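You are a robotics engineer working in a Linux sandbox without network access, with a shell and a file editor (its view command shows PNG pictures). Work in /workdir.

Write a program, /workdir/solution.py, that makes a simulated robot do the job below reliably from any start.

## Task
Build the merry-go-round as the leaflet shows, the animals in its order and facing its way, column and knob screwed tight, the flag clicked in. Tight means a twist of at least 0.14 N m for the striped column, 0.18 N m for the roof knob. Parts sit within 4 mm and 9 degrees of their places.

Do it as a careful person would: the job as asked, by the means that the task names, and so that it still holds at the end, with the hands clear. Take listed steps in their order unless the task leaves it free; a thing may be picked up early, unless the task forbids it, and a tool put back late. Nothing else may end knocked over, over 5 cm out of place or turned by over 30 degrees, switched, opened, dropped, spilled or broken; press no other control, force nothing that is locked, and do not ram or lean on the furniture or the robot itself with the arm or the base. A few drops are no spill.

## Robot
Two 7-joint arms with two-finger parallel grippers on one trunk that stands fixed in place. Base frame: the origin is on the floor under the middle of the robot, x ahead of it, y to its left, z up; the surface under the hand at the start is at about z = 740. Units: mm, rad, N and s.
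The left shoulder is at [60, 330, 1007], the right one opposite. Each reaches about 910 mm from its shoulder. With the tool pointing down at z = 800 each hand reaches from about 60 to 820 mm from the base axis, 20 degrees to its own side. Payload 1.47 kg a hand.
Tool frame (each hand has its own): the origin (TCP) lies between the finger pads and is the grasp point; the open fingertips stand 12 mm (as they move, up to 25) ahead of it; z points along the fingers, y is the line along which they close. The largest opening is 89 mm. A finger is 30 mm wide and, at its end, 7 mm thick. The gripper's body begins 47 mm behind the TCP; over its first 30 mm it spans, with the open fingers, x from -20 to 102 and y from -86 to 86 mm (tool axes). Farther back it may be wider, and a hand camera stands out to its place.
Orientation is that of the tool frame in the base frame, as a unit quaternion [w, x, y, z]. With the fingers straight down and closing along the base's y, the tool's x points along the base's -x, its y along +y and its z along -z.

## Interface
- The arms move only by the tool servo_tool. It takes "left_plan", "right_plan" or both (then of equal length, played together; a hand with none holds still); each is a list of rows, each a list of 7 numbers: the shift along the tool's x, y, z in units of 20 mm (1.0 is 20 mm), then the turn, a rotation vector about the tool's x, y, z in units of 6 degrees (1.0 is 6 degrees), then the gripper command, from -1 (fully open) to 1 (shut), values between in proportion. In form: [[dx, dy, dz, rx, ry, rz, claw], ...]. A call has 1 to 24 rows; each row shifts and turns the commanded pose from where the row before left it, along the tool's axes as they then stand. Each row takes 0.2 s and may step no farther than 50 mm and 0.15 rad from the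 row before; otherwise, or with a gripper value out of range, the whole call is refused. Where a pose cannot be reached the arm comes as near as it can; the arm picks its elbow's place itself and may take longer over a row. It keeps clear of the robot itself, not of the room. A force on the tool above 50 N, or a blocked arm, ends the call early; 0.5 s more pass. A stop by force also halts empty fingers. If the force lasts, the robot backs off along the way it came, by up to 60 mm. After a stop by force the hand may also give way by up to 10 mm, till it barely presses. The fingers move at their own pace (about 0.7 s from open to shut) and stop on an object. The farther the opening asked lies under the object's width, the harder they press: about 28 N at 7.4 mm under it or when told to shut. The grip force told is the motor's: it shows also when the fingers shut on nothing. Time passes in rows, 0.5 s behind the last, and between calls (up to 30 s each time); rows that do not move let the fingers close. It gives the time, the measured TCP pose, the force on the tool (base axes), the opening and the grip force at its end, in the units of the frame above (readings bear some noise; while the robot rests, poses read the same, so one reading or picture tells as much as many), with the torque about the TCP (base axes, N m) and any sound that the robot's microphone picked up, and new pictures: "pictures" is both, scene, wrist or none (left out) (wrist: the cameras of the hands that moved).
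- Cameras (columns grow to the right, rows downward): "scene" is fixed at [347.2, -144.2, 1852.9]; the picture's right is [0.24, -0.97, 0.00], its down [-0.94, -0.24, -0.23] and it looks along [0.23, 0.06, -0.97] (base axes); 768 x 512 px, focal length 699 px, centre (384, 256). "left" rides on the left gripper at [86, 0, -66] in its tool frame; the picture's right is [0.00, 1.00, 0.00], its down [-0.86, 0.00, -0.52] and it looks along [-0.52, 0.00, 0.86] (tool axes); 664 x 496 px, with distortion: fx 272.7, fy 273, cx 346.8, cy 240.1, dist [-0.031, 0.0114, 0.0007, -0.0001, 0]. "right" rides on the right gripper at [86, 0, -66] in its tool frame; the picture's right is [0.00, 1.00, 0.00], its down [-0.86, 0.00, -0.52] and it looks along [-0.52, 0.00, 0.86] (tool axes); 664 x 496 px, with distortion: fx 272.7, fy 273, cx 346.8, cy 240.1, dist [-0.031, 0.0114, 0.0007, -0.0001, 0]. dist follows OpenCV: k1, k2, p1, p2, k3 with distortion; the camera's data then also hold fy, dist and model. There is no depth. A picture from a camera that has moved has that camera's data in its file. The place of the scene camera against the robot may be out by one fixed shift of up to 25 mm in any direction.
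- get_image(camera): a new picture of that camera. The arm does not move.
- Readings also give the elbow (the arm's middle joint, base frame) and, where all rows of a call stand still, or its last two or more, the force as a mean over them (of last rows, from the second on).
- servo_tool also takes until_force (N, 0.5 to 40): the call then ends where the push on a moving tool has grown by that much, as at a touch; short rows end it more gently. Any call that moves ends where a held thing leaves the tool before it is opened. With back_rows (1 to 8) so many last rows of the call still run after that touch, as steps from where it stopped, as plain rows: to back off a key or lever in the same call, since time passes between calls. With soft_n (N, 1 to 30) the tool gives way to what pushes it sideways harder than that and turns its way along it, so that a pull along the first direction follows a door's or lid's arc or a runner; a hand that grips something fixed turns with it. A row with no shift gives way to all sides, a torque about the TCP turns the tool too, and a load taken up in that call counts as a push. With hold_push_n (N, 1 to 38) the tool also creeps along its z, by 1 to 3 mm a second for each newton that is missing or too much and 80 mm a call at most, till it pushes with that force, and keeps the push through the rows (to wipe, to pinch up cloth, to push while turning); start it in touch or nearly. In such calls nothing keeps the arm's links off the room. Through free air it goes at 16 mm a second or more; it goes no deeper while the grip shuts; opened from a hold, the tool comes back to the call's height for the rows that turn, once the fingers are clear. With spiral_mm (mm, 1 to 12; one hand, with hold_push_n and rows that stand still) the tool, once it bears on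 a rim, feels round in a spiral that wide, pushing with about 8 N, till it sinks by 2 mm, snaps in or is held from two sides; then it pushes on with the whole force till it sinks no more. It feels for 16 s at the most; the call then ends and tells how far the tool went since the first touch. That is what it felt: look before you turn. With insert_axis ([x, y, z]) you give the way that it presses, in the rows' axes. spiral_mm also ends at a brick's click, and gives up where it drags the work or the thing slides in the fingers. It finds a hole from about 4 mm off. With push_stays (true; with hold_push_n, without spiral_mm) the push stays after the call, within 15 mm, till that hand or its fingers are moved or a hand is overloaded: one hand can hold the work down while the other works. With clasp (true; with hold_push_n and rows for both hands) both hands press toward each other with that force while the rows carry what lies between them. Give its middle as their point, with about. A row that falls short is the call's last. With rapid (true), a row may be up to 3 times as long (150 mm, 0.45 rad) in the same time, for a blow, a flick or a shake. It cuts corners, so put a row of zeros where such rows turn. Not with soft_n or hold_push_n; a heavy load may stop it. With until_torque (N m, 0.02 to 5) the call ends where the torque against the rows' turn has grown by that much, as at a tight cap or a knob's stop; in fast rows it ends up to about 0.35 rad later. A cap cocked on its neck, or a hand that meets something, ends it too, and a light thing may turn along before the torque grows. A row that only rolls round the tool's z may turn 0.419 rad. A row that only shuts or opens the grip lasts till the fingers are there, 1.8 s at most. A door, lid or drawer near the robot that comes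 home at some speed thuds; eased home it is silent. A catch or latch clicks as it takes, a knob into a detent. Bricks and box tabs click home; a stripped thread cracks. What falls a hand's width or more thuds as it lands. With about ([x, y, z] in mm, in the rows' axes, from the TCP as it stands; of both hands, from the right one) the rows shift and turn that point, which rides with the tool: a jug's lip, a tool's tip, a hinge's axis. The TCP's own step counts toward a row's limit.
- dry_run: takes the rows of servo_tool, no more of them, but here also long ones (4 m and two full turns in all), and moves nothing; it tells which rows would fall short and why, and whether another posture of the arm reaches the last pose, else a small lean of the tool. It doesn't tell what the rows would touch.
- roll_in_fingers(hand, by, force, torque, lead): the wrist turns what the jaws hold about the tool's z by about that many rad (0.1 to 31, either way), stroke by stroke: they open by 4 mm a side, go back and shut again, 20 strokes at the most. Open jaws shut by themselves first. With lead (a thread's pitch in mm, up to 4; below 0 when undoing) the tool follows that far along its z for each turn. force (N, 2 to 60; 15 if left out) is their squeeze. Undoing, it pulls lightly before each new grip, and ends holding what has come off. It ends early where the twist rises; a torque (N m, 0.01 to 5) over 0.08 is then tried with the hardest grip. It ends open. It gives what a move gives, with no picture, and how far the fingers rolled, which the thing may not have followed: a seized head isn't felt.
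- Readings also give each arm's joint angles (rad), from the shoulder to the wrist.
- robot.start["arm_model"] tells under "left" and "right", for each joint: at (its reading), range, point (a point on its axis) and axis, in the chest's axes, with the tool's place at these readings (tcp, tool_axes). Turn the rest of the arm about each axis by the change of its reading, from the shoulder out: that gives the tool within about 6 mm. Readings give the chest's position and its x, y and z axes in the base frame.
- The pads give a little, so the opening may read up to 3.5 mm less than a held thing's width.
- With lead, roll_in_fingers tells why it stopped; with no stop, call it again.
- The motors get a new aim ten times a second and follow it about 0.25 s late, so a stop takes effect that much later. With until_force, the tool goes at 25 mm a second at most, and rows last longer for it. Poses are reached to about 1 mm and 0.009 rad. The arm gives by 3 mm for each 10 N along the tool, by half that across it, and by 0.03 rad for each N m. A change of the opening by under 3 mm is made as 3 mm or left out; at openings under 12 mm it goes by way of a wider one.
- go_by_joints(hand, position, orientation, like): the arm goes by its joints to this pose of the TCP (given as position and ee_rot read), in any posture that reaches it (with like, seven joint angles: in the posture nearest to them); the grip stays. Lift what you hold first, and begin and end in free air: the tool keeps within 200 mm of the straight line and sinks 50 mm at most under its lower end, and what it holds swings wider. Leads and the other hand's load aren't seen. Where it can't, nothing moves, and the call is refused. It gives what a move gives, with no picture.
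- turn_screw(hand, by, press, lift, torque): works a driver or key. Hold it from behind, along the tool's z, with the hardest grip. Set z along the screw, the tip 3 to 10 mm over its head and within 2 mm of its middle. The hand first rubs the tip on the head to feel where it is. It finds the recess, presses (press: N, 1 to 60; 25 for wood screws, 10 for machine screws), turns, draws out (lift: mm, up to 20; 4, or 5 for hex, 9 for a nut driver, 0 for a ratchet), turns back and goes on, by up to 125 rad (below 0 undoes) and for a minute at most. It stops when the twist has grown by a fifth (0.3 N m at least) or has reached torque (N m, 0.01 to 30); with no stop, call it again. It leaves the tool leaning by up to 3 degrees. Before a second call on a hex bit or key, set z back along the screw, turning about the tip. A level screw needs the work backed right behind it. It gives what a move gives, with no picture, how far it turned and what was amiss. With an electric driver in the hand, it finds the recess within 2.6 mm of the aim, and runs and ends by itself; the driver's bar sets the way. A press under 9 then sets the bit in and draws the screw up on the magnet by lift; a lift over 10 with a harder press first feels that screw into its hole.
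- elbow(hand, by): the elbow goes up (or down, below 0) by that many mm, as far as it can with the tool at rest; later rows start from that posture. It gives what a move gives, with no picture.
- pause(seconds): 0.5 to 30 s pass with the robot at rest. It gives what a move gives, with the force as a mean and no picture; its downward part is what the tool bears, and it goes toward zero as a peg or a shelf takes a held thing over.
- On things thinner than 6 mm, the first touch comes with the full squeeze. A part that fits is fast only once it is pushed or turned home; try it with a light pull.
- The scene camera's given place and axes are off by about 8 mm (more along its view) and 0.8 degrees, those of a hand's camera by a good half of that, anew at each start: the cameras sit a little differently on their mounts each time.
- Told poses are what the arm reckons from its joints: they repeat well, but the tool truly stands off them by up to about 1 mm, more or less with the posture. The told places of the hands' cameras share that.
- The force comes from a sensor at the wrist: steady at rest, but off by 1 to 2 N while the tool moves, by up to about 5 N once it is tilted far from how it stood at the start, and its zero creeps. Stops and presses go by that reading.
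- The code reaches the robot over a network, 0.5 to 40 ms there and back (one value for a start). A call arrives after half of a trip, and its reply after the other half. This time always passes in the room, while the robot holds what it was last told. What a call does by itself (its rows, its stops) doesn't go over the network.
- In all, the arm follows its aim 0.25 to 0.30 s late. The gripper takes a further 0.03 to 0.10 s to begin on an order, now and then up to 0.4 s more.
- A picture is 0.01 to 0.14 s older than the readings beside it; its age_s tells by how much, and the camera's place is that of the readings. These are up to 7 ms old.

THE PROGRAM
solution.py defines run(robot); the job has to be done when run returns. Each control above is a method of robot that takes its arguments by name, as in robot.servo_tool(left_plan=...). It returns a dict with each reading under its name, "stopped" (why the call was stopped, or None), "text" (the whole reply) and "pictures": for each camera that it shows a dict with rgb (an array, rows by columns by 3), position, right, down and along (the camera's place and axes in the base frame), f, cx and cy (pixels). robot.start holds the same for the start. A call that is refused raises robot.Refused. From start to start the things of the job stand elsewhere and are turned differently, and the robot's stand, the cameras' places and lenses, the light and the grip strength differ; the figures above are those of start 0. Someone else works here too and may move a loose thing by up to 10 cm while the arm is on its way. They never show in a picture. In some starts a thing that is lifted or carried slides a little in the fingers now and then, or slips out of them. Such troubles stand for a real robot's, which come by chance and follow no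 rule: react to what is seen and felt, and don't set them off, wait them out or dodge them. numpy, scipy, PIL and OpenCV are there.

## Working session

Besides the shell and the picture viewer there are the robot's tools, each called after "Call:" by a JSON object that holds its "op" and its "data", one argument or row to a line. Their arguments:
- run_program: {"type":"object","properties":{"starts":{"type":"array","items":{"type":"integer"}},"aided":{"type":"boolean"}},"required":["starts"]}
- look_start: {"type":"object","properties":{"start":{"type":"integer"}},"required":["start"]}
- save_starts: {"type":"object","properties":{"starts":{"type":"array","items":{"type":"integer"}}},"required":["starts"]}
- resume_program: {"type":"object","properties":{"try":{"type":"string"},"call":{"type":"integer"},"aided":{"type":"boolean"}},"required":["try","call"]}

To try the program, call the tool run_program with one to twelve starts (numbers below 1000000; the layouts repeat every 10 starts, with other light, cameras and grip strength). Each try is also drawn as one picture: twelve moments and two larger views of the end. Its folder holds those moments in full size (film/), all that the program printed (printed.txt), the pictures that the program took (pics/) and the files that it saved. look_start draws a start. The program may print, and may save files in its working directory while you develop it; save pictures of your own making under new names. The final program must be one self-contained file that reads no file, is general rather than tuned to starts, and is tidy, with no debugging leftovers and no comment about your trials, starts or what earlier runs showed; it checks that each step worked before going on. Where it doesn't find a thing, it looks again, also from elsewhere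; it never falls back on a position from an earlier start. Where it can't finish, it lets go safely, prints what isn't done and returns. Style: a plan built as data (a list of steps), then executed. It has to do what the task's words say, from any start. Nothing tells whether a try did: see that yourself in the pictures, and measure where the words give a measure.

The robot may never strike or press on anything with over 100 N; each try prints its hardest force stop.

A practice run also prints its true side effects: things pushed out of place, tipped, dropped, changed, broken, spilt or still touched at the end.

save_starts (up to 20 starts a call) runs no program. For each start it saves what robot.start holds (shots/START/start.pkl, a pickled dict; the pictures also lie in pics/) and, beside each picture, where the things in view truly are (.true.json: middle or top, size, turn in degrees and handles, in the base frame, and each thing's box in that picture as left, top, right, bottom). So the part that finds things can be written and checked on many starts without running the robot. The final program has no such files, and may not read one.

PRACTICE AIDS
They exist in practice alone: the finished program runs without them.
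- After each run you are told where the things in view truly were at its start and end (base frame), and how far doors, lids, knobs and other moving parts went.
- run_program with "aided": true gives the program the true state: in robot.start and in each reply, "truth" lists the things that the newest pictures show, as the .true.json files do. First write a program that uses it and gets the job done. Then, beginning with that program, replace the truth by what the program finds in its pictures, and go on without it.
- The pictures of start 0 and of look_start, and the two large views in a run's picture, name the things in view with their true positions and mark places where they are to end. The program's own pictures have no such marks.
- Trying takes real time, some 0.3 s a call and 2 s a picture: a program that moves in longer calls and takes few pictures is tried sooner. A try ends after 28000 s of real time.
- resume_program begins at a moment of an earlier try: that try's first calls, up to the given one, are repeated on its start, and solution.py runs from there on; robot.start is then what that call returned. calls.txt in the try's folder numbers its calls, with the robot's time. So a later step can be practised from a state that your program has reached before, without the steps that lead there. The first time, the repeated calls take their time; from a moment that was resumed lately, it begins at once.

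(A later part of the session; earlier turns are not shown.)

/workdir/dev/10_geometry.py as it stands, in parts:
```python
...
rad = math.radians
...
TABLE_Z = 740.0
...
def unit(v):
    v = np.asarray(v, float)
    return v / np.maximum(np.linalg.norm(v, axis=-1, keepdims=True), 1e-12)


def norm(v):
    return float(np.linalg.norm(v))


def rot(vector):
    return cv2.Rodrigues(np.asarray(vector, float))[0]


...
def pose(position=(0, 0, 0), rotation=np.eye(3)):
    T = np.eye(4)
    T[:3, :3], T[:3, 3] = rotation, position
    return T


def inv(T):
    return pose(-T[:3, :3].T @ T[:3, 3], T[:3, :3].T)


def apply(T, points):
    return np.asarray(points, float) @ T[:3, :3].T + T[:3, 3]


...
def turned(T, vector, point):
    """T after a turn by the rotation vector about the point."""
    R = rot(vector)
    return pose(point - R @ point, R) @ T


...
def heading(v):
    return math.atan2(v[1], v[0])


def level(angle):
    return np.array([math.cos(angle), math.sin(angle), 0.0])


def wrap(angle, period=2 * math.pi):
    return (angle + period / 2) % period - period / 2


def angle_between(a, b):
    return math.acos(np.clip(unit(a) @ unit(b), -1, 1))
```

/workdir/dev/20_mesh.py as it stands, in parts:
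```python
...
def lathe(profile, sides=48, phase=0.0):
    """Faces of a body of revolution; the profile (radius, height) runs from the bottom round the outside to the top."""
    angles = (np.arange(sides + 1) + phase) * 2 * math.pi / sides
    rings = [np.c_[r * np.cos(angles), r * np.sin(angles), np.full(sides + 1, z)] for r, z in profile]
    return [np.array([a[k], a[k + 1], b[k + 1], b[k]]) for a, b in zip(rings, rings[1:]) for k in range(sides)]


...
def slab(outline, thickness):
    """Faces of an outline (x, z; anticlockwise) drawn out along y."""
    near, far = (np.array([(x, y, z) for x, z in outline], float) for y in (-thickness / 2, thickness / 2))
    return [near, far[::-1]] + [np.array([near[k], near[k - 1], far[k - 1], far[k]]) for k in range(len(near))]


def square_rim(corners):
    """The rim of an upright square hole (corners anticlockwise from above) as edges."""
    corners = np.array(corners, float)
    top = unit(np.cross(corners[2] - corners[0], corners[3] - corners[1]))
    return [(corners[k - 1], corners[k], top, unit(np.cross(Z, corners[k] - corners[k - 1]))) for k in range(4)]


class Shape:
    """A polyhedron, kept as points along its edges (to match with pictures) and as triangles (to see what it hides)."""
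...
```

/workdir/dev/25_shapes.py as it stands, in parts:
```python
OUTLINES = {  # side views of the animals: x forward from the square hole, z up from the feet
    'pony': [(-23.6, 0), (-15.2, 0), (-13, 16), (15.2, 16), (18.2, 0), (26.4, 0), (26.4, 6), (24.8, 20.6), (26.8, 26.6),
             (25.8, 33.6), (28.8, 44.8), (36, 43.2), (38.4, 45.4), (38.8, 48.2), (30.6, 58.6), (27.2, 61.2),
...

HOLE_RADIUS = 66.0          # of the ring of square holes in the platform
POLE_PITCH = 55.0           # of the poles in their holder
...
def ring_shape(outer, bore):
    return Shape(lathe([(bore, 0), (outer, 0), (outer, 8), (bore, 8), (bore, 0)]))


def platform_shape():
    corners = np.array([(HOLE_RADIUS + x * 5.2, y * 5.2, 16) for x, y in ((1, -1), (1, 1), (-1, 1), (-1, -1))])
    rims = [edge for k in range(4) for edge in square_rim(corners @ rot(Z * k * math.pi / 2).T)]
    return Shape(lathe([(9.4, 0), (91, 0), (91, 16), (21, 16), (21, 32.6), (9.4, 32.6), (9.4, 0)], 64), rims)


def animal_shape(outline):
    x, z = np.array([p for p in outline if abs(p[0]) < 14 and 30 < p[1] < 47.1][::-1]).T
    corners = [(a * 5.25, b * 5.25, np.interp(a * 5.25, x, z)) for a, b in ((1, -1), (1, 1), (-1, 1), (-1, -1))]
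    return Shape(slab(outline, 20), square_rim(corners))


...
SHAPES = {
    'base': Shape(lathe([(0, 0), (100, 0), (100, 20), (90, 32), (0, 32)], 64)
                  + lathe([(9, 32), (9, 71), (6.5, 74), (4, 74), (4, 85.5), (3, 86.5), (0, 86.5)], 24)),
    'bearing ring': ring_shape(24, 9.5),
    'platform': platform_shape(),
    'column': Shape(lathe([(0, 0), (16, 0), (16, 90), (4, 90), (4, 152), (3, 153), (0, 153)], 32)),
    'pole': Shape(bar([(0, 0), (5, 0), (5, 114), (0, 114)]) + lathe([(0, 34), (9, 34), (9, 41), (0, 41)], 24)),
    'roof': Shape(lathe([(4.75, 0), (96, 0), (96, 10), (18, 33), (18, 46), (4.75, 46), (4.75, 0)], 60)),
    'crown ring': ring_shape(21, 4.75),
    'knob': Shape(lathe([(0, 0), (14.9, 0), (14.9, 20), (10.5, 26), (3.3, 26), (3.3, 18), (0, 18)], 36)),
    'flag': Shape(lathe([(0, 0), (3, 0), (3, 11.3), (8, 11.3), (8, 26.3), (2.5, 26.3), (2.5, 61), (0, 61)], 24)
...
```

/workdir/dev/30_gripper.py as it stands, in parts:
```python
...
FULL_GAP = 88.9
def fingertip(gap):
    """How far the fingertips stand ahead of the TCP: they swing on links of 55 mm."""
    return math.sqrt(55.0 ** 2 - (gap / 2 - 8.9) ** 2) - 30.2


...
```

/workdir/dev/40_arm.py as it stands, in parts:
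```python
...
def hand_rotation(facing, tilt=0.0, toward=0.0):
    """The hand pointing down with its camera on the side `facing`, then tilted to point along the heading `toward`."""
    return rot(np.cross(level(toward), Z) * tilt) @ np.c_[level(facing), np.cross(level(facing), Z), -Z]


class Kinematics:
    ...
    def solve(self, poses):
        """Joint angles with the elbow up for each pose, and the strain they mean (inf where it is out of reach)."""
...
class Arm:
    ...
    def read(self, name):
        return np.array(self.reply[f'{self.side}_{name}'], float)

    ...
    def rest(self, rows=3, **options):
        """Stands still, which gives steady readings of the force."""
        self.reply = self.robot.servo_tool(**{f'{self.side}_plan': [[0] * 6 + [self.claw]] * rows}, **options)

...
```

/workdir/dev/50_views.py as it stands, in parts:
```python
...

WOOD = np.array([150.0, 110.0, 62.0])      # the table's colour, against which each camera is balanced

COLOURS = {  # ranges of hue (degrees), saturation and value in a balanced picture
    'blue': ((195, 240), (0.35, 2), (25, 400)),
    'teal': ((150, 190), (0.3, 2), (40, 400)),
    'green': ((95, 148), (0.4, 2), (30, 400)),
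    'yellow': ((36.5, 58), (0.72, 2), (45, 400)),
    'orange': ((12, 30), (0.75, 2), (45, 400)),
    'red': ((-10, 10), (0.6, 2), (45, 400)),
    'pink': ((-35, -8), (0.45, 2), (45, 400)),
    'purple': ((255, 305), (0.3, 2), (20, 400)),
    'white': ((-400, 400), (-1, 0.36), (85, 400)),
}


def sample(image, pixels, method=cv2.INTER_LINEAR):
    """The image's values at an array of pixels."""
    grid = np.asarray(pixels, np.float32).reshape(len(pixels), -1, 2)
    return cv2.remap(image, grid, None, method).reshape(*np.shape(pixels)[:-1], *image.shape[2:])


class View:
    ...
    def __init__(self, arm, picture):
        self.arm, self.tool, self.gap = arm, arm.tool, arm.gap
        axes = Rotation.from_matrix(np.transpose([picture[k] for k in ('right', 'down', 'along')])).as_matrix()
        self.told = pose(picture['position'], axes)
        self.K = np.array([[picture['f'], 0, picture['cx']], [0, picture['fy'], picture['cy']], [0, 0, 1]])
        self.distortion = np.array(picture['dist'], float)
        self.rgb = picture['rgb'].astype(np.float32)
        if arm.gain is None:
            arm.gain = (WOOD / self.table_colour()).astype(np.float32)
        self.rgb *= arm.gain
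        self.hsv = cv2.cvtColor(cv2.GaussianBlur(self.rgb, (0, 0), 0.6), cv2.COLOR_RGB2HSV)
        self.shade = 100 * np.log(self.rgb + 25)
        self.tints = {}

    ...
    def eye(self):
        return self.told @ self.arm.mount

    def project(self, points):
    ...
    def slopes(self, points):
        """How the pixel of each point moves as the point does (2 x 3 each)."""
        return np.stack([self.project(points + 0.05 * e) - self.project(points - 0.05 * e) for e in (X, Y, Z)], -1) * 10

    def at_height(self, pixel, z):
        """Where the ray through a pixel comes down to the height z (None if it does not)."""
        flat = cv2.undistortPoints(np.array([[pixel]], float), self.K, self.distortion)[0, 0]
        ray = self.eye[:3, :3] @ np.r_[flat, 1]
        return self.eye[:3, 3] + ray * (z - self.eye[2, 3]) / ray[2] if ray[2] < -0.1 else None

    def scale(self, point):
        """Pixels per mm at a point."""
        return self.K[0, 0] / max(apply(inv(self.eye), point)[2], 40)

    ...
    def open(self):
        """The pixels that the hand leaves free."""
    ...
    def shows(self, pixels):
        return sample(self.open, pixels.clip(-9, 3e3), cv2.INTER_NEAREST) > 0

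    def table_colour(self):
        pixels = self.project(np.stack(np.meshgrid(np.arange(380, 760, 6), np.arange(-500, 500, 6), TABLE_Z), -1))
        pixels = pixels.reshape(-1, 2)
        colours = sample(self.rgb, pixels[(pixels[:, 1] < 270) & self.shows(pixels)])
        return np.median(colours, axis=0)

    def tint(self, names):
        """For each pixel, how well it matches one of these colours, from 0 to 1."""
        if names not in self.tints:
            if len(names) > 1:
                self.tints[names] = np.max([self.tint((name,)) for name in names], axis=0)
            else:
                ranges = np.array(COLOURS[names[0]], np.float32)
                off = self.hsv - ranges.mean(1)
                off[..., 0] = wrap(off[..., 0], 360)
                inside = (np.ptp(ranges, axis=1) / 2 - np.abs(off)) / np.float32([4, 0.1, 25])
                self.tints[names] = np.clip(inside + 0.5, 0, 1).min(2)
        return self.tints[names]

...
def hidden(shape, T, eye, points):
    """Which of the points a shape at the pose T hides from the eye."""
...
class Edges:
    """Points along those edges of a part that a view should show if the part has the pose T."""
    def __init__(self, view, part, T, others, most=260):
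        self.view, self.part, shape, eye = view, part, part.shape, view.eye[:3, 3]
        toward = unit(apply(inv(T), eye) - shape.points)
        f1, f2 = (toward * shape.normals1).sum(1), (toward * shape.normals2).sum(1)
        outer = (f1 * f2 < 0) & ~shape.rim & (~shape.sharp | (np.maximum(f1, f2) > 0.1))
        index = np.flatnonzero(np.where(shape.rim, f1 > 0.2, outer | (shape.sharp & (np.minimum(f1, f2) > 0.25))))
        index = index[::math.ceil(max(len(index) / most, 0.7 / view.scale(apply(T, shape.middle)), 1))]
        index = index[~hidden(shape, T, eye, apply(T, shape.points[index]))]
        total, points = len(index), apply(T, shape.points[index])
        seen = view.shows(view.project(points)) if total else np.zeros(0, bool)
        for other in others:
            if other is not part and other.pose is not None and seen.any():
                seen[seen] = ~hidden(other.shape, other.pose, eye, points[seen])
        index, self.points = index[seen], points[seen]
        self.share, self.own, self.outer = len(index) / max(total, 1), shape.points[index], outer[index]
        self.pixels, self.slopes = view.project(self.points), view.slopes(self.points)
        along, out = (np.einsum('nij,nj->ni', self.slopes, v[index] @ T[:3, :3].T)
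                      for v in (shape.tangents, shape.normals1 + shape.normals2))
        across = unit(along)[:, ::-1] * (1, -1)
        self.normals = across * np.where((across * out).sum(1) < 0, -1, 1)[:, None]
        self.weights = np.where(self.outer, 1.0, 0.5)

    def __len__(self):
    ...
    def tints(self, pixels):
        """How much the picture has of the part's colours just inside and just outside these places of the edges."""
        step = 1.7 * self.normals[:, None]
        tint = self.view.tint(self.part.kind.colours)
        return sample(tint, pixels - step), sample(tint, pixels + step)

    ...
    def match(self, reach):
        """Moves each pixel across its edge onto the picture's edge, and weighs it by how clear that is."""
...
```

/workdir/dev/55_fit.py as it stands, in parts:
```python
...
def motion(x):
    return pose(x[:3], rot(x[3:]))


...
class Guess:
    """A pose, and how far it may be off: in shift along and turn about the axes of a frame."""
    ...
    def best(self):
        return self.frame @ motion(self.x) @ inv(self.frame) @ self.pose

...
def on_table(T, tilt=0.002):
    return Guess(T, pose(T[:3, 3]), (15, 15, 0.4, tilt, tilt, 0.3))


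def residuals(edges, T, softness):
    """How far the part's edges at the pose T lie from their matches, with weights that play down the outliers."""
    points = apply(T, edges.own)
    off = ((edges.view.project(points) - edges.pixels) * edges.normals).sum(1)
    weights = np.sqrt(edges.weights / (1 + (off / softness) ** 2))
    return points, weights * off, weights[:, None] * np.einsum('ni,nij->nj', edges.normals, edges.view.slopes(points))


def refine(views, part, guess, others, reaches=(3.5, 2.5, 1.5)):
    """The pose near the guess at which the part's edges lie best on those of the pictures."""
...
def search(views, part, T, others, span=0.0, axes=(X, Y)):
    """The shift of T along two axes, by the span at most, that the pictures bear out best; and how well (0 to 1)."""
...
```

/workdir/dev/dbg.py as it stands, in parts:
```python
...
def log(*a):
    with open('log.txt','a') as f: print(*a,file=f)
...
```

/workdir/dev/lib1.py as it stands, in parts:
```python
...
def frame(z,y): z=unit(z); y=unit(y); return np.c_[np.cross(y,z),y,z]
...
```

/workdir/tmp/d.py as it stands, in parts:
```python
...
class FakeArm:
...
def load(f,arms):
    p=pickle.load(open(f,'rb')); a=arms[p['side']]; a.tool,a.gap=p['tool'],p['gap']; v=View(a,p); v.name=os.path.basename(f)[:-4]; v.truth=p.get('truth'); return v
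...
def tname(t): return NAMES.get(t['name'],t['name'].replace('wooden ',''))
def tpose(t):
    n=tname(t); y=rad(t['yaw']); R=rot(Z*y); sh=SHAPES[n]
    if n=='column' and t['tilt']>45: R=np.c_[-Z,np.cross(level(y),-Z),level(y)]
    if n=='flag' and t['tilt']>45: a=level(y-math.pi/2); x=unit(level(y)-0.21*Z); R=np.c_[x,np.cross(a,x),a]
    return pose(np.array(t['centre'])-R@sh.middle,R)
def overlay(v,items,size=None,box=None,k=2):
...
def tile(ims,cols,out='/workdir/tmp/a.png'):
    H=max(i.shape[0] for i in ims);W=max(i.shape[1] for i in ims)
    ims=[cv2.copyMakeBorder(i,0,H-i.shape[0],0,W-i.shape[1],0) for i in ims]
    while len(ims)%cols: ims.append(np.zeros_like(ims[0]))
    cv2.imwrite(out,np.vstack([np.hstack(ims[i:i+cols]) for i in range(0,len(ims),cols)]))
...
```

```bash
cd /workdir; python3 - <<'E'
p='dev/50_views.py'; s=open(p).read()
a=s.index("COLOURS = {"); b=s.index("def sample(")
s=s[:a]+'''COLOURS = {  # ranges of hue (degrees), saturation and value in a balanced picture
    'blue': ((195, 245), (0.22, 2), (25, 500)),
    'teal': ((135, 190), (0.25, 2), (35, 500)),
    'green': ((88, 135), (0.35, 2), (30, 500)),
    'yellow': ((29.5, 58), (0.7, 2), (35, 500)),
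    'orange': ((10, 28), (0.68, 2), (35, 500)),
    'red': ((-7, 12), (0.6, 2), (40, 500)),
    'pink': ((-35, 12), (0.42, 2), (40, 500)),
    'purple': ((262, 335), (0.22, 2), (25, 500)),
    'white': ((-400, 400), (-1, 0.42), (70, 500)),
}


'''+s[b:]
s=s.replace("""        self.shade = 100""","""        self.hsv[..., 1] += 0.0009 * (self.hsv[..., 2] - 150)       # the light's glaze makes bright faces paler
        self.shade = 100""")
a=s.index("    def table_colour"); b=s.index("    def tint(")
s=s[:a]+'''    def table_colour(self):
        pixels = self.project(np.stack(np.meshgrid(np.arange(300, 780, 6), np.arange(-600, 600, 6), TABLE_Z), -1))
        pixels = pixels.reshape(-1, 2)
        colours = sample(self.rgb, pixels[self.shows(pixels)]) + 1
        for _ in range(4):
            chroma = np.log(colours / colours[:, 1:2])
            off = np.linalg.norm(chroma - np.median(chroma, axis=0), axis=1)
            colours = colours[off <= np.quantile(off, 0.75)]
        return np.median(colours, axis=0)

'''+s[b:]
s=s.replace("WOOD = np.array([150.0, 110.0, 62.0])","WOOD = np.array([160.0, 120.0, 68.0])")
s=s.replace("np.float32([4, 0.1, 25])","np.float32([4, 0.12, 25])")
open(p,'w').write(s)
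E
cat > tmp/t4.py <<'E'
# joint parametric shape fit over the dataset
exec(open('/workdir/tmp/d.py').read())
COL={'base':('blue',),'platform':('yellow',),'roof':('red','white'),'bearing ring':('white',),'crown ring':('green',),'knob':('yellow',),'pole':('yellow',),'column':('teal','white'),'flag':('purple',),'pony':('white',),'elephant':('blue',),'rabbit':('pink',),'lion':('orange',)}
def plat(R,zt,rh,zh,rb,H,hh):
    c=np.array([(H+x*hh,y*hh,zt) for x,y in((1,-1),(1,1),(-1,1),(-1,-1))])
    return Shape(lathe([(rb,0),(R,0),(R,zt),(rh,zt),(rh,zh),(rb,zh),(rb,0)],64),[e for k in range(4) for e in square_rim(c@rot(Z*k*math.pi/2).T)])
def ring(R,b,h): return Shape(lathe([(b,0),(R,0),(R,h),(b,h),(b,0)]))
def animal(n):
    def f(sx,sz,dx,dz,w):
        o=[(x*sx+dx,z*sz+dz*(z>0)) for x,z in OUTLINES[n]]; x,z=np.array([p for p in OUTLINES[n] if abs(p[0])<14 and 30<p[1]<47.1][::-1]).T
        return Shape(slab(o,w),square_rim([(a*5.25,b*5.25,np.interp(a*5.25,x,z)*sz+dz) for a,b in((1,-1),(1,1),(-1,1),(-1,-1))]))
    return f,[1,1,0,0,20]
MK={'base':(lambda R,z1,r2,z2,ra,za,zs:Shape(lathe([(0,0),(R,0),(R,z1),(r2,z2),(0,z2)],64)+lathe([(ra,z2),(ra,za),(6.5,za+3),(4,za+3),(4,zs-1),(3,zs),(0,zs)],24)),[100,20,90,32,9,71,86.5]),
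'platform':(plat,[91,16,21,32.6,9.4,66,5.2]),
'roof':(lambda R,zr,rh,zc,zh,rb:Shape(lathe([(rb,0),(R,0),(R,zr),(rh,zc),(rh,zh),(rb,zh),(rb,0)],60)),[96,10,18,33,46,4.75]),
'bearing ring':(ring,[24,9.5,8]),'crown ring':(ring,[21,4.75,8]),
'knob':(lambda R,h,r,H,rb:Shape(lathe([(0,0),(R,0),(R,h),(r,H),(rb,H),(rb,H-8),(0,H-8)],36)),[14.9,20,10.5,26,3.3]),
'pole':(lambda w,R,z0,z1,H:Shape(bar([(0,0),(w,0),(w,H),(0,H)])+lathe([(0,z0),(R,z0),(R,z1),(0,z1)],24)),[5,9,34,41,114]),
'column':(lambda R,h,r,H:Shape(lathe([(0,0),(R,0),(R,h),(r,h),(r,H-1),(r-1,H),(0,H)],32)),[16,90,4,153]),
**{n:animal(n) for n in OUTLINES}}
TH={n:np.array(v[1],float)+1.3e-4 for n,v in MK.items()}; col={};k=0
for n in TH: col[n]=np.arange(k,k+len(TH[n])); k+=len(TH[n])
NT=k; M=pickle.load(open('/workdir/tmp/mounts.pkl','rb')); ST={}
class P:
    def __init__(s,n,T): s.name=n; s.shape=SHAPES[n]; s.kind=types.SimpleNamespace(colours=COL.get(n)); s.pose=T; s.g=Guess(T,pose(T[:3,3]),(.6,.6,.25,.002,.002,.02) if n!='pole' else (1,1,.3,.01,.01,.03))
holder=None
for it in range(5):
    DD={}
    for n,(f,_) in MK.items():
        sh=SHAPES[n]=f(*TH[n]); DD[n]=np.stack([(f(*(TH[n]+1e-5*e)).points-sh.points)/1e-5 for e in np.eye(len(TH[n]))],-1); sh.tree=cKDTree(sh.points) if 0 else None
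    HT=np.eye(NT)*0.05; bT=np.zeros(NT); back=[]; res=[]
    for s in range(20,30):
      for side in('left','right'):
        arms={side:FakeArm(side)}; arm=arms[side]
        V=[load(f,arms) for f in sorted(glob.glob(f'/workdir/runs/026_start{s}/{side[0]}*.pkl'),key=lambda f:'s0.' not in f) if 'home' not in f]
        if (s,side) not in ST:
            tr={(tname(t),t['centre'][1]):tpose(t) for v in V for t in v.truth}
            ST[s,side]=([P(n,T) for (n,_),T in tr.items()],Guess(M[s,side],np.eye(4),(8,8,8,.01,.01,.01)),[Guess(np.eye(4),v.tool,(.3,.3,.3,.001,.001,.001)) for v in V])
        parts,mg,js=ST[s,side]; arm.mount=mg.pose@motion(mg.x); U=[mg]+[p.g for p in parts]+js; N=NT+6*len(U)
        pr=np.concatenate([np.zeros(NT)]+[1/np.square(g.spread) for g in U]); H=np.diag(pr); b=pr*np.concatenate([np.zeros(NT)]+[g.x for g in U])
        for p in parts: p.shape=SHAPES[p.name]
        for vi,v in enumerate(V):
            for pi,p in enumerate(parts):
                if p.name not in MK: continue
                T=js[vi].best@p.g.best
                if v.scale(T[:3,3])<0.55 or not v.shows(v.project(T[None,:3,3]))[0]: continue
                e=Edges(v,p,T,parts)
                if p.name=='pole' and len(e): e.low=e.points[:,2]<764
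                if len(e)<15: continue
                e.match([3,2.5,2,1.5,1.5][it])
                if p.name=='pole': e.weights[e.low]=0
                pts,off,g=residuals(e,T,0.6); res.append(np.abs(off[e.weights>.5]))
                d={tuple(x):i for i,x in enumerate(p.shape.points)} if not hasattr(p.shape,'d') else p.shape.d; p.shape.d=d; idx=[d[tuple(x)] for x in e.own]
                J=np.c_[np.einsum('ni,nik->nk',g@T[:3,:3],DD[p.name][idx]),-Guess(np.eye(4),v.eye,()).slopes(pts,g),p.g.slopes(pts,g),js[vi].slopes(pts,g)]
                a=np.arange(6); ix=np.r_[col[p.name],NT+a,NT+6*(1+pi)+a,NT+6*(1+len(parts)+vi)+a]; H[np.ix_(ix,ix)]+=J.T@J; b[ix]+=J.T@off
        Li=np.linalg.inv(H[NT:,NT:]); HT+=H[:NT,:NT]-H[:NT,NT:]@Li@H[NT:,:NT]; bT+=b[:NT]-H[:NT,NT:]@Li@b[NT:]; back.append((U,Li,H[NT:,:NT],b[NT:]))
    dT=-np.linalg.solve(HT,bT)
    for U,Li,C,b in back:
        for g,st in zip(U,(-Li@(b+C@dT)).reshape(-1,6)): g.x=g.x+st
    for n in TH: TH[n]=TH[n]+dT[col[n]]
    print(it,'mad',np.median(np.concatenate(res)).round(3),'step',abs(dT).max().round(2),flush=True)
for n in TH: print(n,TH[n].round(2),'mean dx',np.mean([p.g.x[:3] for v in ST.values() for p in v[0] if p.name==n],0).round(2))
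print('jitter rms',np.sqrt(np.mean([j.x**2 for v in ST.values() for j in v[2]],0)).round(4))
pickle.dump({k:v[1].pose@motion(v[1].x) for k,v in ST.items()},open('/workdir/tmp/mounts2.pkl','wb'))
E
time python3 tmp/t4.py
```

```text
0 mad 0.416 step 1.88
1 mad 0.243 step 0.46
2 mad 0.185 step 0.41
3 mad 0.168 step 0.34
4 mad 0.165 step 0.31
base [99.76 18.54 89.63 30.65  8.98 70.47 84.96] mean dx [0.05 0.07 0.84]
platform [92.01 15.87 20.95 31.99  9.47 65.97  5.32] mean dx [-0.24  0.38  0.12]
roof [96.07  9.34 17.86 30.61 45.08  4.39] mean dx [-0.1   0.12 -0.15]
bearing ring [24.13  9.56  7.31] mean dx [-0.21  0.15 -0.11]
crown ring [20.97  4.46  7.39] mean dx [-0.09  0.09 -0.14]
knob [14.66 19.65 10.79 24.73  3.08] mean dx [ 0.15 -0.05  0.11]
pole [  5.02   8.77  34.23  40.99 112.34] mean dx [0.17 0.17 0.  ]
column [ 16.18  89.41   3.56 152.33] mean dx [ 0.17  0.22 -0.31]
pony [ 0.99  1.   -1.35 -0.96 19.76] mean dx [-0.36 -0.07 -0.  ]
elephant [ 1.    1.01 -1.69 -0.3  19.44] mean dx [ 0.17  0.06 -0.02]
rabbit [ 0.99  1.   -1.37 -1.2  19.54] mean dx [-0.22  0.11 -0.12]
lion [ 0.99  0.99 -1.36 -0.24 20.01] mean dx [0.2  0.01 0.  ]
jitter rms [0.2494 0.2332 0.2116 0.0007 0.0008 0.0005]
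real	5m2.357s
user	5m11.120s
sys	0m1.706s
```

```bash
cd /workdir
python3 - <<'E'
p='dev/25_shapes.py'; s=open(p).read()
import re
ns={}; exec(s[:s.index('HOLE_RADIUS')],ns); O=ns['OUTLINES']
adj={'pony':(.99,1,-1.35,-.96),'elephant':(1,1.005,-1.6,-.3),'rabbit':(.99,1,-1.37,-1.2),'lion':(.99,.99,-1.36,-.24)}
import textwrap
t='OUTLINES = {  # side views of the animals: x forward from the square hole, z up from the feet\n'
for n,o in O.items():
    sx,sz,dx,dz=adj[n]; f=lambda v:('%.1f'%v).rstrip('0').rstrip('.')
    body=', '.join(f'({f(x*sx+dx)},_{f(z*sz+dz*(z>0))})' for x,z in o)
    t+=textwrap.fill(body+'],',120,initial_indent=f"    '{n}': [",subsequent_indent=' '*(9+len(n))).replace('_',' ')+'\n'
s=t+'}\n\n'+s[s.index('HOLE_RADIUS'):]
s=s.replace("(bore, 0), (outer, 0), (outer, 8), (bore, 8), (bore, 0)","(bore, 0), (outer, 0), (outer, 7.3), (bore, 7.3), (bore, 0)")
s=s.replace("x * 5.2, y * 5.2, 16)","x * 5.3, y * 5.3, 16)")
s=s.replace("[(9.4, 0), (91, 0), (91, 16), (21, 16), (21, 32.6), (9.4, 32.6), (9.4, 0)]","[(9.5, 0), (92, 0), (92, 16), (21, 16), (21, 32.1), (9.5, 32.1), (9.5, 0)]")
s=s.replace("[(0, 0), (100, 0), (100, 20), (90, 32), (0, 32)]","[(0, 0), (99.8, 0), (99.8, 19.4), (89.6, 31.5), (0, 31.5)]")
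s=s.replace("[(9, 32), (9, 71), (6.5, 74), (4, 74), (4, 85.5), (3, 86.5), (0, 86.5)]","[(9, 31.5), (9, 71.3), (6.5, 74.3), (4, 74.3), (4, 85), (3, 86), (0, 86)]")
s=s.replace("ring_shape(24, 9.5)","ring_shape(24.1, 9.5)").replace("ring_shape(21, 4.75)","ring_shape(21, 4.5)")
s=s.replace("[(0, 0), (16, 0), (16, 90), (4, 90), (4, 152), (3, 153), (0, 153)]","[(0, 0), (16.1, 0), (16.1, 89.6), (3.7, 89.6), (3.7, 151.6), (2.7, 152.6), (0, 152.6)]")
s=s.replace("""Shape(bar([(0, 0), (5, 0), (5, 114), (0, 114)]) + lathe([(0, 34), (9, 34), (9, 41), (0, 41)], 24))""","""Shape(bar([(0, 0), (5, 0), (5, 112.4), (0, 112.4)]) + lathe([(0, 34.2), (8.8, 34.2), (8.8, 41), (0, 41)], 24))""")
s=s.replace("[(4.75, 0), (96, 0), (96, 10), (18, 33), (18, 46), (4.75, 46), (4.75, 0)]","[(4.4, 0), (96, 0), (96, 9.2), (17.9, 30.5), (17.9, 45), (4.4, 45), (4.4, 0)]")
s=s.replace("[(0, 0), (14.9, 0), (14.9, 20), (10.5, 26), (3.3, 26), (3.3, 18), (0, 18)]","[(0, 0), (14.7, 0), (14.7, 19.7), (10.8, 24.8), (3.1, 24.8), (3.1, 18), (0, 18)]")
s=s.replace("abs(p[0]) < 14 and 30 < p[1] < 47.1","-15.5 < p[0] < 12.5 and 30 < p[1] < 47.1").replace("slab(outline, 20)","slab(outline, 19.7)")
open(p,'w').write(s)
E
cat > dev/45_parts.py <<'E'
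# ---------------------------------------------------------------------------------------------------- parts

ROUND, SQUARE, ONE_WAY = 0.0, math.pi / 2, 2 * math.pi


@dataclass
class Grip:
    """A way to take a part, in the part's own frame."""
    tool: np.ndarray            # the hand's pose once the fingers have shut
    pick: np.ndarray            # its pose before: shutting may swivel the part square to the pads
    width: float
    opening: float
    cost: float
    final: bool                 # good for fitting the part, not only for moving it


def grips(point, width, bite, turns, tilts, best=0, skews=((0, 0),), final=range(-180, 180), play=14):
    """Grips across a point that lies `bite` behind the fingertips; all angles in degrees.

    The camera's side is turned about the part's z by each of the turns, and the hand is tilted that way by each of the
    tilts.  Skews (yaw, roll) are what the hand may be out of square by as it shuts.
    """
    found = []
    for turn, tilt, (yaw, roll) in itertools.product(turns, tilts, skews):
        R = hand_rotation(rad(turn), rad(tilt), rad(turn))
        low_corner = -9 * np.clip((tilt - best) / 10, -1, 1) if bite < 8 and abs(tilt) < 50 else 0
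        tool = pose(point - R @ (low_corner, 0, fingertip(width) - bite), R)
        pick = turned(tool, Z * rad(yaw) + level(rad(turn)) * rad(roll), np.array(point, float))
        found.append(Grip(tool, pick, width, min(width + play + 0.6 * (abs(yaw) + abs(roll)), FULL_GAP),
                          ((tilt - best) / 25) ** 2 + (abs(yaw) + abs(roll)) / 15, tilt in final))
    return found


@dataclass
class Kind:
    colours: tuple              # the first one marks it out
    period: float               # the turn about its z after which it looks the same
    rests: list                 # its own directions that point up as it is laid out ...
    falls: list = ()            # ... and those that may after a fall
    grips: list = ()
    lift: float = 0.0           # how high it stands over the table as it is laid out


ALL_ROUND, FOUR_SIDES = range(0, 360, 15), range(0, 360, 90)


def animal_kind(colour):
    skews = [(0, 0), (22, 0), (-22, 0), (0, 14), (0, -14), (22, 14), (22, -14), (-22, 14), (-22, -14)]
    return Kind((colour,), ONE_WAY, [Z], [Y, -Y], grips((0, 0, 28), 20, 9, (0, 180), (-25, -12, 0, 12, 25, 36), 22, skews))


KINDS = {
    'base': Kind(('blue',), ROUND, [Z]),
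    'bearing ring': Kind(('white',), ROUND, [Z], [], grips((0, 0, 5), 48, 3.2, ALL_ROUND, (0, 12, 22))),
    'platform': Kind(('yellow',), SQUARE, [Z], [], grips((0, 0, 26), 42, 7.5, ALL_ROUND, (0, 12, 24))),
    'column': Kind(('teal', 'white'), ROUND, [X], [Z],
                   grips((0, 0, 60), 32, 8, range(0, 360, 10), (45, 60, 75, 90, 105, 120), 72)),
    'pole': Kind(('yellow',), SQUARE, [Z], [unit((1, 0, 0.05))],
                 grips((0, 0, 99), 10, 12, FOUR_SIDES, (-25, -12, 0, 12, 25, 40, 55, 70, 90), 10), lift=8),
    'pony': animal_kind('white'),
    'elephant': animal_kind('blue'),
    'rabbit': animal_kind('pink'),
    'lion': animal_kind('orange'),
    'roof': Kind(('red', 'white'), ROUND, [Z], [], grips((0, 0, 41), 36, 7, ALL_ROUND, (0, 12, 22))),
    'crown ring': Kind(('green',), ROUND, [Z], [], grips((0, 0, 5), 42, 3.2, ALL_ROUND, (0, 12, 22))),
    'knob': Kind(('yellow',), ROUND, [Z], [X, -Z], grips((0, 0, 12), 29, 8, ALL_ROUND, (0, 15, 30), final=(0,))),
    'flag': Kind(('purple',), ONE_WAY, [unit((-0.21, 1, 0)), unit((-0.21, -1, 0))], [],
                 grips((0, 0, 28), 16, 6, range(0, 360, 12), (84, 90, 96), 90)),
    'holder': Kind(('wood',), math.pi, [Z]),
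    'leaflet': Kind(('white',), ONE_WAY, [Z]),
}


class Part:
    """A thing on the table: what it is, and where it was last seen."""

    def __init__(self, name):
        self.name, self.shape, self.kind = name, SHAPES[name], KINDS[name]
        self.pose = None
        self.built = False      # it is in its place in the toy

    @property
    def middle(self):
        return apply(self.pose, self.shape.middle)

    def resting(self, up, yaw, middle):
        """Its pose on the table with its own direction `up` pointing up and its middle over the given point."""
        axis = np.cross(up, Z)
        R = rot(Z * yaw) @ rot((unit(axis) if norm(axis) > 1e-6 else X) * angle_between(up, Z))
        z = TABLE_Z - (self.shape.corners @ R[2]).min() + (self.kind.lift if up[2] > 0.99 else 0)
        return pose([*(middle[:2] - (R @ self.shape.middle)[:2]), z], R)

    def yaws(self, up, step=rad(15)):
        """The turns about the vertical that tell its resting poses apart."""
        return np.arange(0, max(self.kind.period if abs(up[2]) > 0.99 else ONE_WAY, step) - 0.01, step)


E
cat > dev/60_find.py <<'E'
# ---------------------------------------------------------------------------------------------------- finding

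SEEN = 0.55                 # the score from which a part counts as seen
TABLE_AREA = np.array([(230, -760), (960, 690)])


def spots(view, part, up, others):
    """Where the middle of the part may be, judged by the patches of its colour."""
    height = apply(part.resting(up, 0, np.zeros(3)), part.shape.middle)[2]
    mask = ((view.tint(part.kind.colours[:1]) > 0.5) * view.open).astype(np.uint8)
    size = 2 * round(view.scale(np.r_[view.eye[:2, 3], TABLE_Z]) * {'roof': 22, 'column': 7, 'flag': 10}.get(part.name, 1))
    mask = cv2.morphologyEx(mask, cv2.MORPH_CLOSE, cv2.getStructuringElement(cv2.MORPH_ELLIPSE, (size + 1, size + 1)))
    extents = np.sort(np.ptp(part.shape.corners, axis=0))
    found = []
    for contour in cv2.findContours(mask, cv2.RETR_EXTERNAL, cv2.CHAIN_APPROX_NONE)[0]:
        if len(contour) < 14:
            continue
        pixel, sides, _ = cv2.minAreaRect(contour)
        point = view.at_height(pixel, height)
        if point is None or (point[:2] < TABLE_AREA[0]).any() or (point[:2] > TABLE_AREA[1]).any():
            continue
        length = max(sides) / view.scale(point)
        taken = any(other is not part and other.pose is not None
                    and (hidden(other.shape, other.pose, view.eye[:3, 3], point[None])[0]
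                         or norm(other.middle - point) < 22) for other in others)
        if 0.6 * extents[1] < length < 1.45 * extents[2] + 8 and not taken:
            found.append(point)
    return found


def nearest_views(views, point, count):
    views = [view for view in views if view.shows(view.project(point[None]))[0]]
    return sorted(views, key=lambda view: norm(view.eye[:3, 3] - point))[:count]


def settle(views, part, T, others, span):
    """The best pose on the table near T, and its score."""
    T = search(views, part, T, others, span)[0]
    T = refine(views, part, on_table(T, 0.015 if part.kind.lift else 0.002), others)
    return search(views, part, T, others)


def find(views, part, others, rests=None, count=1):
    """Poses (the best first, with their scores) at which the pictures show such a part on the table."""
    results = []
    for up in part.kind.rests if rests is None else rests:
        places = []
        for view in views:
            for point in spots(view, part, up, others):
                if all(norm(point - place) > 14 for place in places):
                    places.append(point)
        for place in places:
            near, span = nearest_views(views, place, 3), 6 + 0.14 * part.shape.radius
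            tries = [search(near[:2], part, part.resting(up, yaw, place), (), span) for yaw in part.yaws(up)]
            tries.sort(key=lambda result: -result[1])
            results += [settle(near, part, T, others, 3) for T, score in tries[:3] if score > 0.6 * SEEN]
    chosen = []
    for T, score in sorted(results, key=lambda result: -result[1]):
        if score > SEEN and all(norm(T[:2, 3] - other[:2, 3]) > 25 for other, _ in chosen):
            chosen.append((T, score))
    return chosen[:count]


def find_leaflet(views, leaflet):
    """The pose at which the leaflet, standing behind the parts, covers most of the white and least of the rest."""
    sheet = leaflet.shape.cloud[:45 * 32].reshape(45, 32, 3)[::4, ::4].reshape(-1, 3)
    best, steps = np.array([800.0, 0.0, 0.0]), np.array([30.0, 40.0, 0.1])
    for counts in ((5, 10, 5), (3, 3, 3), (3, 3, 3)):
        grid = best + steps * np.array(list(itertools.product(*(range(-k, k + 1) for k in counts))))
        points = np.array([apply(pose((x, y, TABLE_Z), rot(Z * yaw)), sheet) for x, y, yaw in grid])
        scores = 0
        for view in views:
            white, pixels = cv2.blur(view.tint(('white',)), (9, 9)), view.project(points)
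            scores = scores + (view.shows(pixels) * (sample(white, pixels.clip(-9, 3e3)) - 0.4)).sum(1)
        best, steps = grid[np.argmax(scores)], steps / 3
    return settle(views, leaflet, pose((*best[:2], TABLE_Z), rot(Z * best[2])), (), 24)


def find_holder(views, holder, poles, others):
    """The holder has one more place than there are poles, at either end of their row."""
    feet = np.array([pole.pose[:3, 3] for pole in poles])
    along = np.linalg.svd(feet - feet.mean(0))[2][0]
    tries = [holder.resting(Z, heading(along), feet.mean(0) + side * along * POLE_PITCH / 2) for side in (1, -1)]
    near = nearest_views(views, feet.mean(0), 4)
    return max((search(near, holder, T, others, 2) for T in tries), key=lambda result: result[1])


E
python3 - <<'E'
p='/workdir/dev/50_views.py'; s=open(p).read()
s=s.replace("""    'white': ((-400""","""    'wood': ((20, 45), (0.4, 0.75), (30, 500)),
    'white': ((-400""")
open(p,'w').write(s)
E
cat > tmp/t5.py <<'E'
exec(open('/workdir/tmp/d.py').read())
M=pickle.load(open('/workdir/tmp/mounts2.pkl','rb')); ims=[]
for s in map(int,sys.argv[1:]):
    t0=time.time(); arms={k:FakeArm(k) for k in('left','right')}
    for k in arms: arms[k].mount=M[s,k]
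    V=[load(f,arms) for f in sorted(glob.glob(f'/workdir/runs/026_start{s}/?s[0-9].pkl'))+glob.glob(f'/workdir/runs/026_start{s}/?home.pkl')]
    tr=[(tname(t),tpose(t)) for t in {(t['name'],t['centre'][1]):t for v in V for t in v.truth}.values()]
    parts=[]; L=Part('leaflet'); L.pose,sc=find_leaflet(V,L); parts.append(L); o=[f'leaf {L.pose[:2,3].round()} {np.degrees(heading(L.pose[:,0])):.0f} {sc:.2f} {time.time()-t0:.0f}s']
    for n in ['base','platform','roof','column','elephant','rabbit','lion','crown ring','flag','bearing ring','pony','pole','knob']:
        t1=time.time(); r=find(V,Part(n),parts,count=6); k=4 if n=='pole' else 1
        if len(r)<k: o.append(n+' MISSING')
        for T,sc in r[:k]:
            p=Part(n); p.pose=T; parts.append(p); Tt=min([T2 for m,T2 in tr if m==n],key=lambda T2:norm(T2[:3,3]-T[:3,3]))
            d=norm(apply(Tt,p.shape.middle)[:2]-p.middle[:2]); a=np.degrees(angle_between(T[:3,2],Tt[:3,2]) if n in('column','flag') else abs(wrap(heading(T[:,0])-heading(Tt[:,0]),p.kind.period or 1e-9)))
            o.append(f'{n[:4]} {sc:.2f}'+(f' !{d:.0f}mm' if d>2 else '')+(f' !{a:.0f}deg' if a>5 else ''))
        if len(r)>k: o.append(f'({r[k][1]:.2f})')
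        if time.time()-t1>5: o.append(f'[{time.time()-t1:.0f}s]')
    H=Part('holder'); H.pose,sc=find_holder(V,H,[p for p in parts if p.name=='pole'],parts); parts.append(H)
    print(s,', '.join(o),'holder',H.pose[:2,3].round(),round(sc,2),f'{time.time()-t0:.0f}s',flush=True)
    ims+=[overlay(v,[(p,p.pose) for p in parts],k=1.1) for v in V if v.name in('ls1','rhome')]
tile(ims[:4],2)
E
export OMP_NUM_THREADS=1 OPENBLAS_NUM_THREADS=1; python3 tmp/t5.py 27 20
```

```text
27 leaf [818. -60.] -2 0.54 1s, base 0.70, plat 0.83, roof 0.86, colu 0.64 !10mm, elep 0.78, rabb 0.85, lion 0.79, crow 0.89, flag MISSING, bear 0.97, pony 0.83, (0.59), [12s], pole 0.75, pole 0.74, pole 0.73 !7deg, pole 0.72, [6s], knob 0.89 holder [731. 111.] 0.51 32s
20 leaf [813. -44.] -3 0.55 1s, base 0.70, plat 0.83, roof 0.87, colu 0.86, elep 0.77, rabb 0.80, lion 0.80, crow 0.90, flag MISSING, bear 0.95, pony 0.82, (0.66), [10s], pole 0.72, pole 0.72, pole 0.71, pole 0.69, knob 0.84 holder [725. 103.] 0.44 26s
```

View /workdir/tmp/a.png

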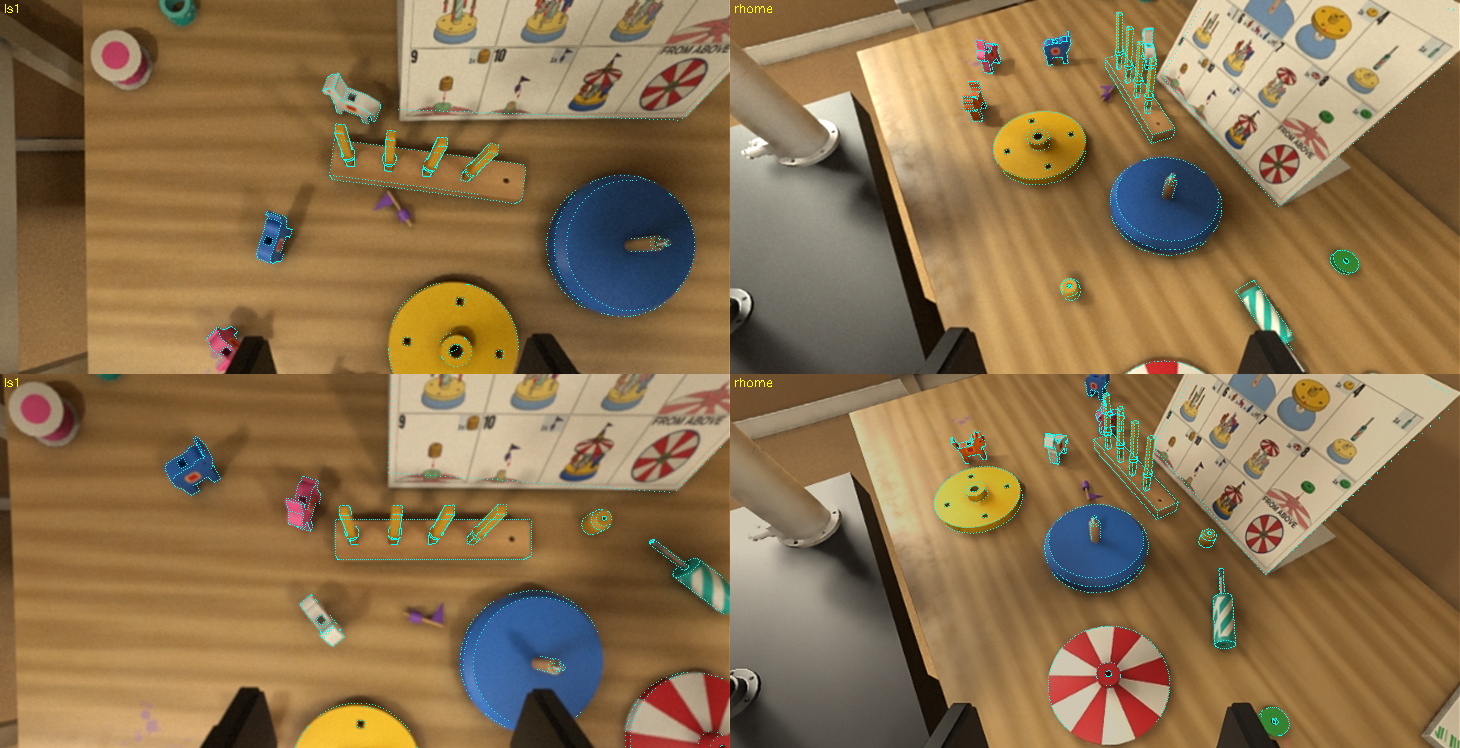

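```bash
cd /workdir; python3 - <<'E'
p='dev/45_parts.py'; s=open(p).read()
s=s.replace("""    lift: float = 0.0           # how high it stands over the table as it is laid out
""","""    lift: float = 0.0           # how high it stands over the table as it is laid out
    core: float = 0.0           # the radius of its shaft, which is not of its colours
""")
s=s.replace("'base': Kind(('blue',), ROUND, [Z]),","'base': Kind(('blue',), ROUND, [Z], core=9.5),")
s=s.replace("(45, 60, 75, 90, 105, 120), 72)),","(45, 60, 75, 90, 105, 120), 72), core=4.2),")
s=s.replace("(84, 90, 96), 90)),","(84, 90, 96), 90), core=3.2),")
s=s.replace("""        self.pose = None
        self.built""","""        self.plain = np.hypot(*self.shape.points[:, :2].T) < self.kind.core
        coloured = self.shape.points[~self.plain]
        self.heart, self.extents = (coloured.min(0) + coloured.max(0)) / 2, np.sort(np.ptp(coloured, axis=0))
        self.pose = None
        self.built""")
s=s.replace("return apply(self.pose, self.shape.middle)","return apply(self.pose, self.heart)")
s=s.replace("(R @ self.shape.middle)[:2]","(R @ self.heart)[:2]")
open(p,'w').write(s)
p='dev/60_find.py'; s=open(p).read()
s=s.replace("np.zeros(3)), part.shape.middle)[2]","np.zeros(3)), part.heart)[2]")
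s=s.replace("    extents = np.sort(np.ptp(part.shape.corners, axis=0))\n","").replace("0.6 * extents[1] < length < 1.45 * extents[2] + 8","0.6 * part.extents[1] < length < 1.45 * part.extents[2] + 8")
open(p,'w').write(s)
p='dev/50_views.py'; s=open(p).read()
s=s.replace("        self.weights = np.where(self.outer, 1.0, 0.5)\n","        self.plain = part.plain[index, None]\n        self.weights = np.where(self.outer, 1.0, 0.3) * np.where(part.plain[index], 0.5, 1.0)\n")
s=s.replace("        return sample(tint, pixels - step), sample(tint, pixels + step)","        return (np.where(self.plain, 1, sample(tint, pixels - step)),\n                np.where(self.plain, 0.5, sample(tint, pixels + step)))")
open(p,'w').write(s)
E
sed -i 's/apply(Tt,p.shape.middle)/apply(Tt,p.heart)/' tmp/t5.py
export OMP_NUM_THREADS=1 OPENBLAS_NUM_THREADS=1; python3 tmp/t5.py 20 21 22 23 24 > tmp/o1 2>&1 & python3 tmp/t5.py 25 26 27 28 29 > tmp/o2 2>&1; wait; cat tmp/o1 tmp/o2
```

```text
20 leaf [813. -44.] -3 0.54 1s, base 0.89, plat 0.82, roof 0.87, colu 0.82, (0.75), elep 0.77, rabb 0.80, lion 0.79, crow 0.90, flag 0.71, bear 0.94, pony 0.82, (0.67), [9s], pole 0.71, pole 0.71, pole 0.71, pole 0.68, knob 0.84 holder [725. 103.] 0.43 23s
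21 leaf [840.   8.] -9 0.55 1s, base 0.88, plat 0.85, roof 0.85, colu 0.82, (0.77), elep 0.75, rabb 0.87, lion 0.84, crow 0.90, flag 0.77, bear 0.97, pony 0.87, (0.57), [10s], pole 0.76, pole 0.76, pole 0.75 !38deg, pole 0.75, knob 0.87 holder [757. 198.] 0.42 26s
22 leaf [834.  25.] -9 0.57 1s, base 0.86, plat 0.87, roof 0.86, colu 0.86, (0.73), elep 0.71, rabb 0.87, lion 0.81, crow 0.91, flag 0.76, bear 0.91, pony 0.89, [11s], pole 0.80, pole 0.79, pole 0.77, pole 0.74, knob 0.85 holder [746. 234.] 0.42 27s
23 leaf [ 820. -179.] 1 0.92 1s, base 0.86, plat 0.84, roof 0.87, colu 0.77, (0.73), elep 0.76, rabb 0.84, lion 0.82, crow 0.89, flag 0.75, bear 0.96, pony 0.85, [11s], pole 0.78, pole 0.77 !5deg, pole 0.75, pole 0.74 !37deg, knob 0.82 holder [736. 151.] 0.43 30s
24 leaf [841. -29.] -2 0.61 1s, base 0.91, plat 0.82, roof 0.85, colu 0.84, (0.73), elep 0.85, rabb 0.87, lion 0.80, crow 0.87, flag 0.78, bear 0.96, pony 0.81, [12s], pole 0.77, pole 0.75, pole 0.74, pole 0.69, knob 0.86 holder [731. 244.] 0.53 30s
25 leaf [823.  53.] -8 0.89 1s, base 0.90, plat 0.85, roof 0.84, colu 0.80, (0.69), elep 0.72, rabb 0.86, lion 0.78, crow 0.87, flag 0.76, bear 0.87, pony 0.92, (0.57), [9s], pole 0.73, pole 0.73, pole 0.70, pole 0.70, knob 0.84 holder [750. 189.] 0.5 26s
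26 leaf [831. -30.] 2 0.50 1s, base 0.86, plat 0.82 !9deg, roof 0.89, colu 0.80, (0.77), elep 0.75, rabb 0.83, lion 0.78, crow 0.92, flag 0.78, bear 0.97, pony 0.83, [11s], pole 0.76, pole 0.76, pole 0.75, pole 0.72, [6s], knob 0.87 holder [743. 122.] 0.45 31s
27 leaf [818. -60.] -2 0.54 1s, base 0.87, plat 0.81 !9deg, roof 0.86, colu 0.82, (0.74), elep 0.77, rabb 0.85, lion 0.78, crow 0.88, flag 0.78, bear 0.97, pony 0.82, (0.59), [12s], pole 0.75, pole 0.74, pole 0.73 !7deg, pole 0.71, [7s], knob 0.89 holder [731. 111.] 0.49 29s
28 leaf [815. -98.] -5 0.51 1s, base 0.89, plat 0.79 !9deg, roof 0.85, colu 0.79, (0.67), elep 0.68, rabb 0.84, lion 0.76, crow 0.87, flag 0.81, bear 0.94, pony 0.82, [8s], pole 0.74, pole 0.73, pole 0.73, pole 0.72, knob 0.82 holder [749. 249.] 0.42 26s
29 leaf [842. 153.] 0 0.57 1s, base 0.89, plat 0.83 !9deg, roof 0.90, colu 0.85, (0.77), elep 0.89, rabb 0.88, lion 0.85, crow 0.90, flag 0.80, bear 0.94, pony 0.80, [8s], pole 0.76, pole 0.75, pole 0.75, pole 0.75, [5s], knob 0.91 holder [762. 306.] 0.52 25s
```

```bash
cd /workdir; grep -h -o "; the commanded pose[^|]*" runs/0{08,13,16,18}*/log.txt runs/*/printed.txt 2>/dev/null | sort | uniq -c | sort -rn | head -3; sed -n '/^def run/,$p' runs/018_start2/solution.py | grep -n -i -E "knob|roll|until" | cut -c1-220; grep -i -E "knob|roll" runs/018_start2/log.txt | cut -c1-250 | tail -12
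```

```text
      2 ; the commanded pose now lies on the row's line, as far along as the tool got
5:    L.by([2.2,3,-8]); L.by(-Z*14,'on',until_force=4); L.by(-Z*65,'seat',until_force=4); tr(R.pic('q0'),'rabbit','platform')
11:        P=pose(B+Z*(968+5+dz),down(30)); R.travel(P,1050); R.by(-Z*(70 if name=='roof' else 25),name,until_force=5); tr(L.pic(name),name); R.grip(w); R.by(Z*70)
13:    P=pose(B+Z*(968+5+28),down(30)); R.travel(P,1020); R.by(-Z*20,'knob',until_force=4); tr(L.pic('k0'),'knob','column')
14:    R.call('roll_in_fingers','roll',by=31,lead=1.25,torque=0.26); tr(L.pic('k1'),'knob','column','base','roof')
knob r t 465.1 [589.5, -41.0, 994.2] ('err', [-0.8, -0.7, 13.2], [-2, 1, -2]) F [-0.6, 0.3, 0.1] M [-0.03, -0.04, 0.02] gap 29.7 28.4 stopped in row 1 (right hand): the force on the tool changed by as much as was asked
    ('knob', [590.0, -40.0, 979.0], 60.0, 0, [966.0, 992.0]) ('column', [590.0, -40.0, 891.0], -155.0, 0, [815.0, 968.0])
roll r t 529.3 [590.5, -40.6, 991.7]  F [0.0, 0.0, 0.2] M [-0.01, -0.03, 0.0] gap 44.8 0.1 fingers rolled: 18.5 strokes: 7
    ('knob', [590.0, -40.0, 975.0], 80.0, 0, [962.0, 988.0]) ('column', [590.0, -40.0, 891.0], -155.0, 0, [815.0, 968.0]) ('base', [590.0, -40.0, 783.0], -94.0, 0, [740.0, 826.0]) ('roof', [590.0, -41.0, 928.0], -83.0, 0, [905.0, 951.0]) ('roof', [59
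```

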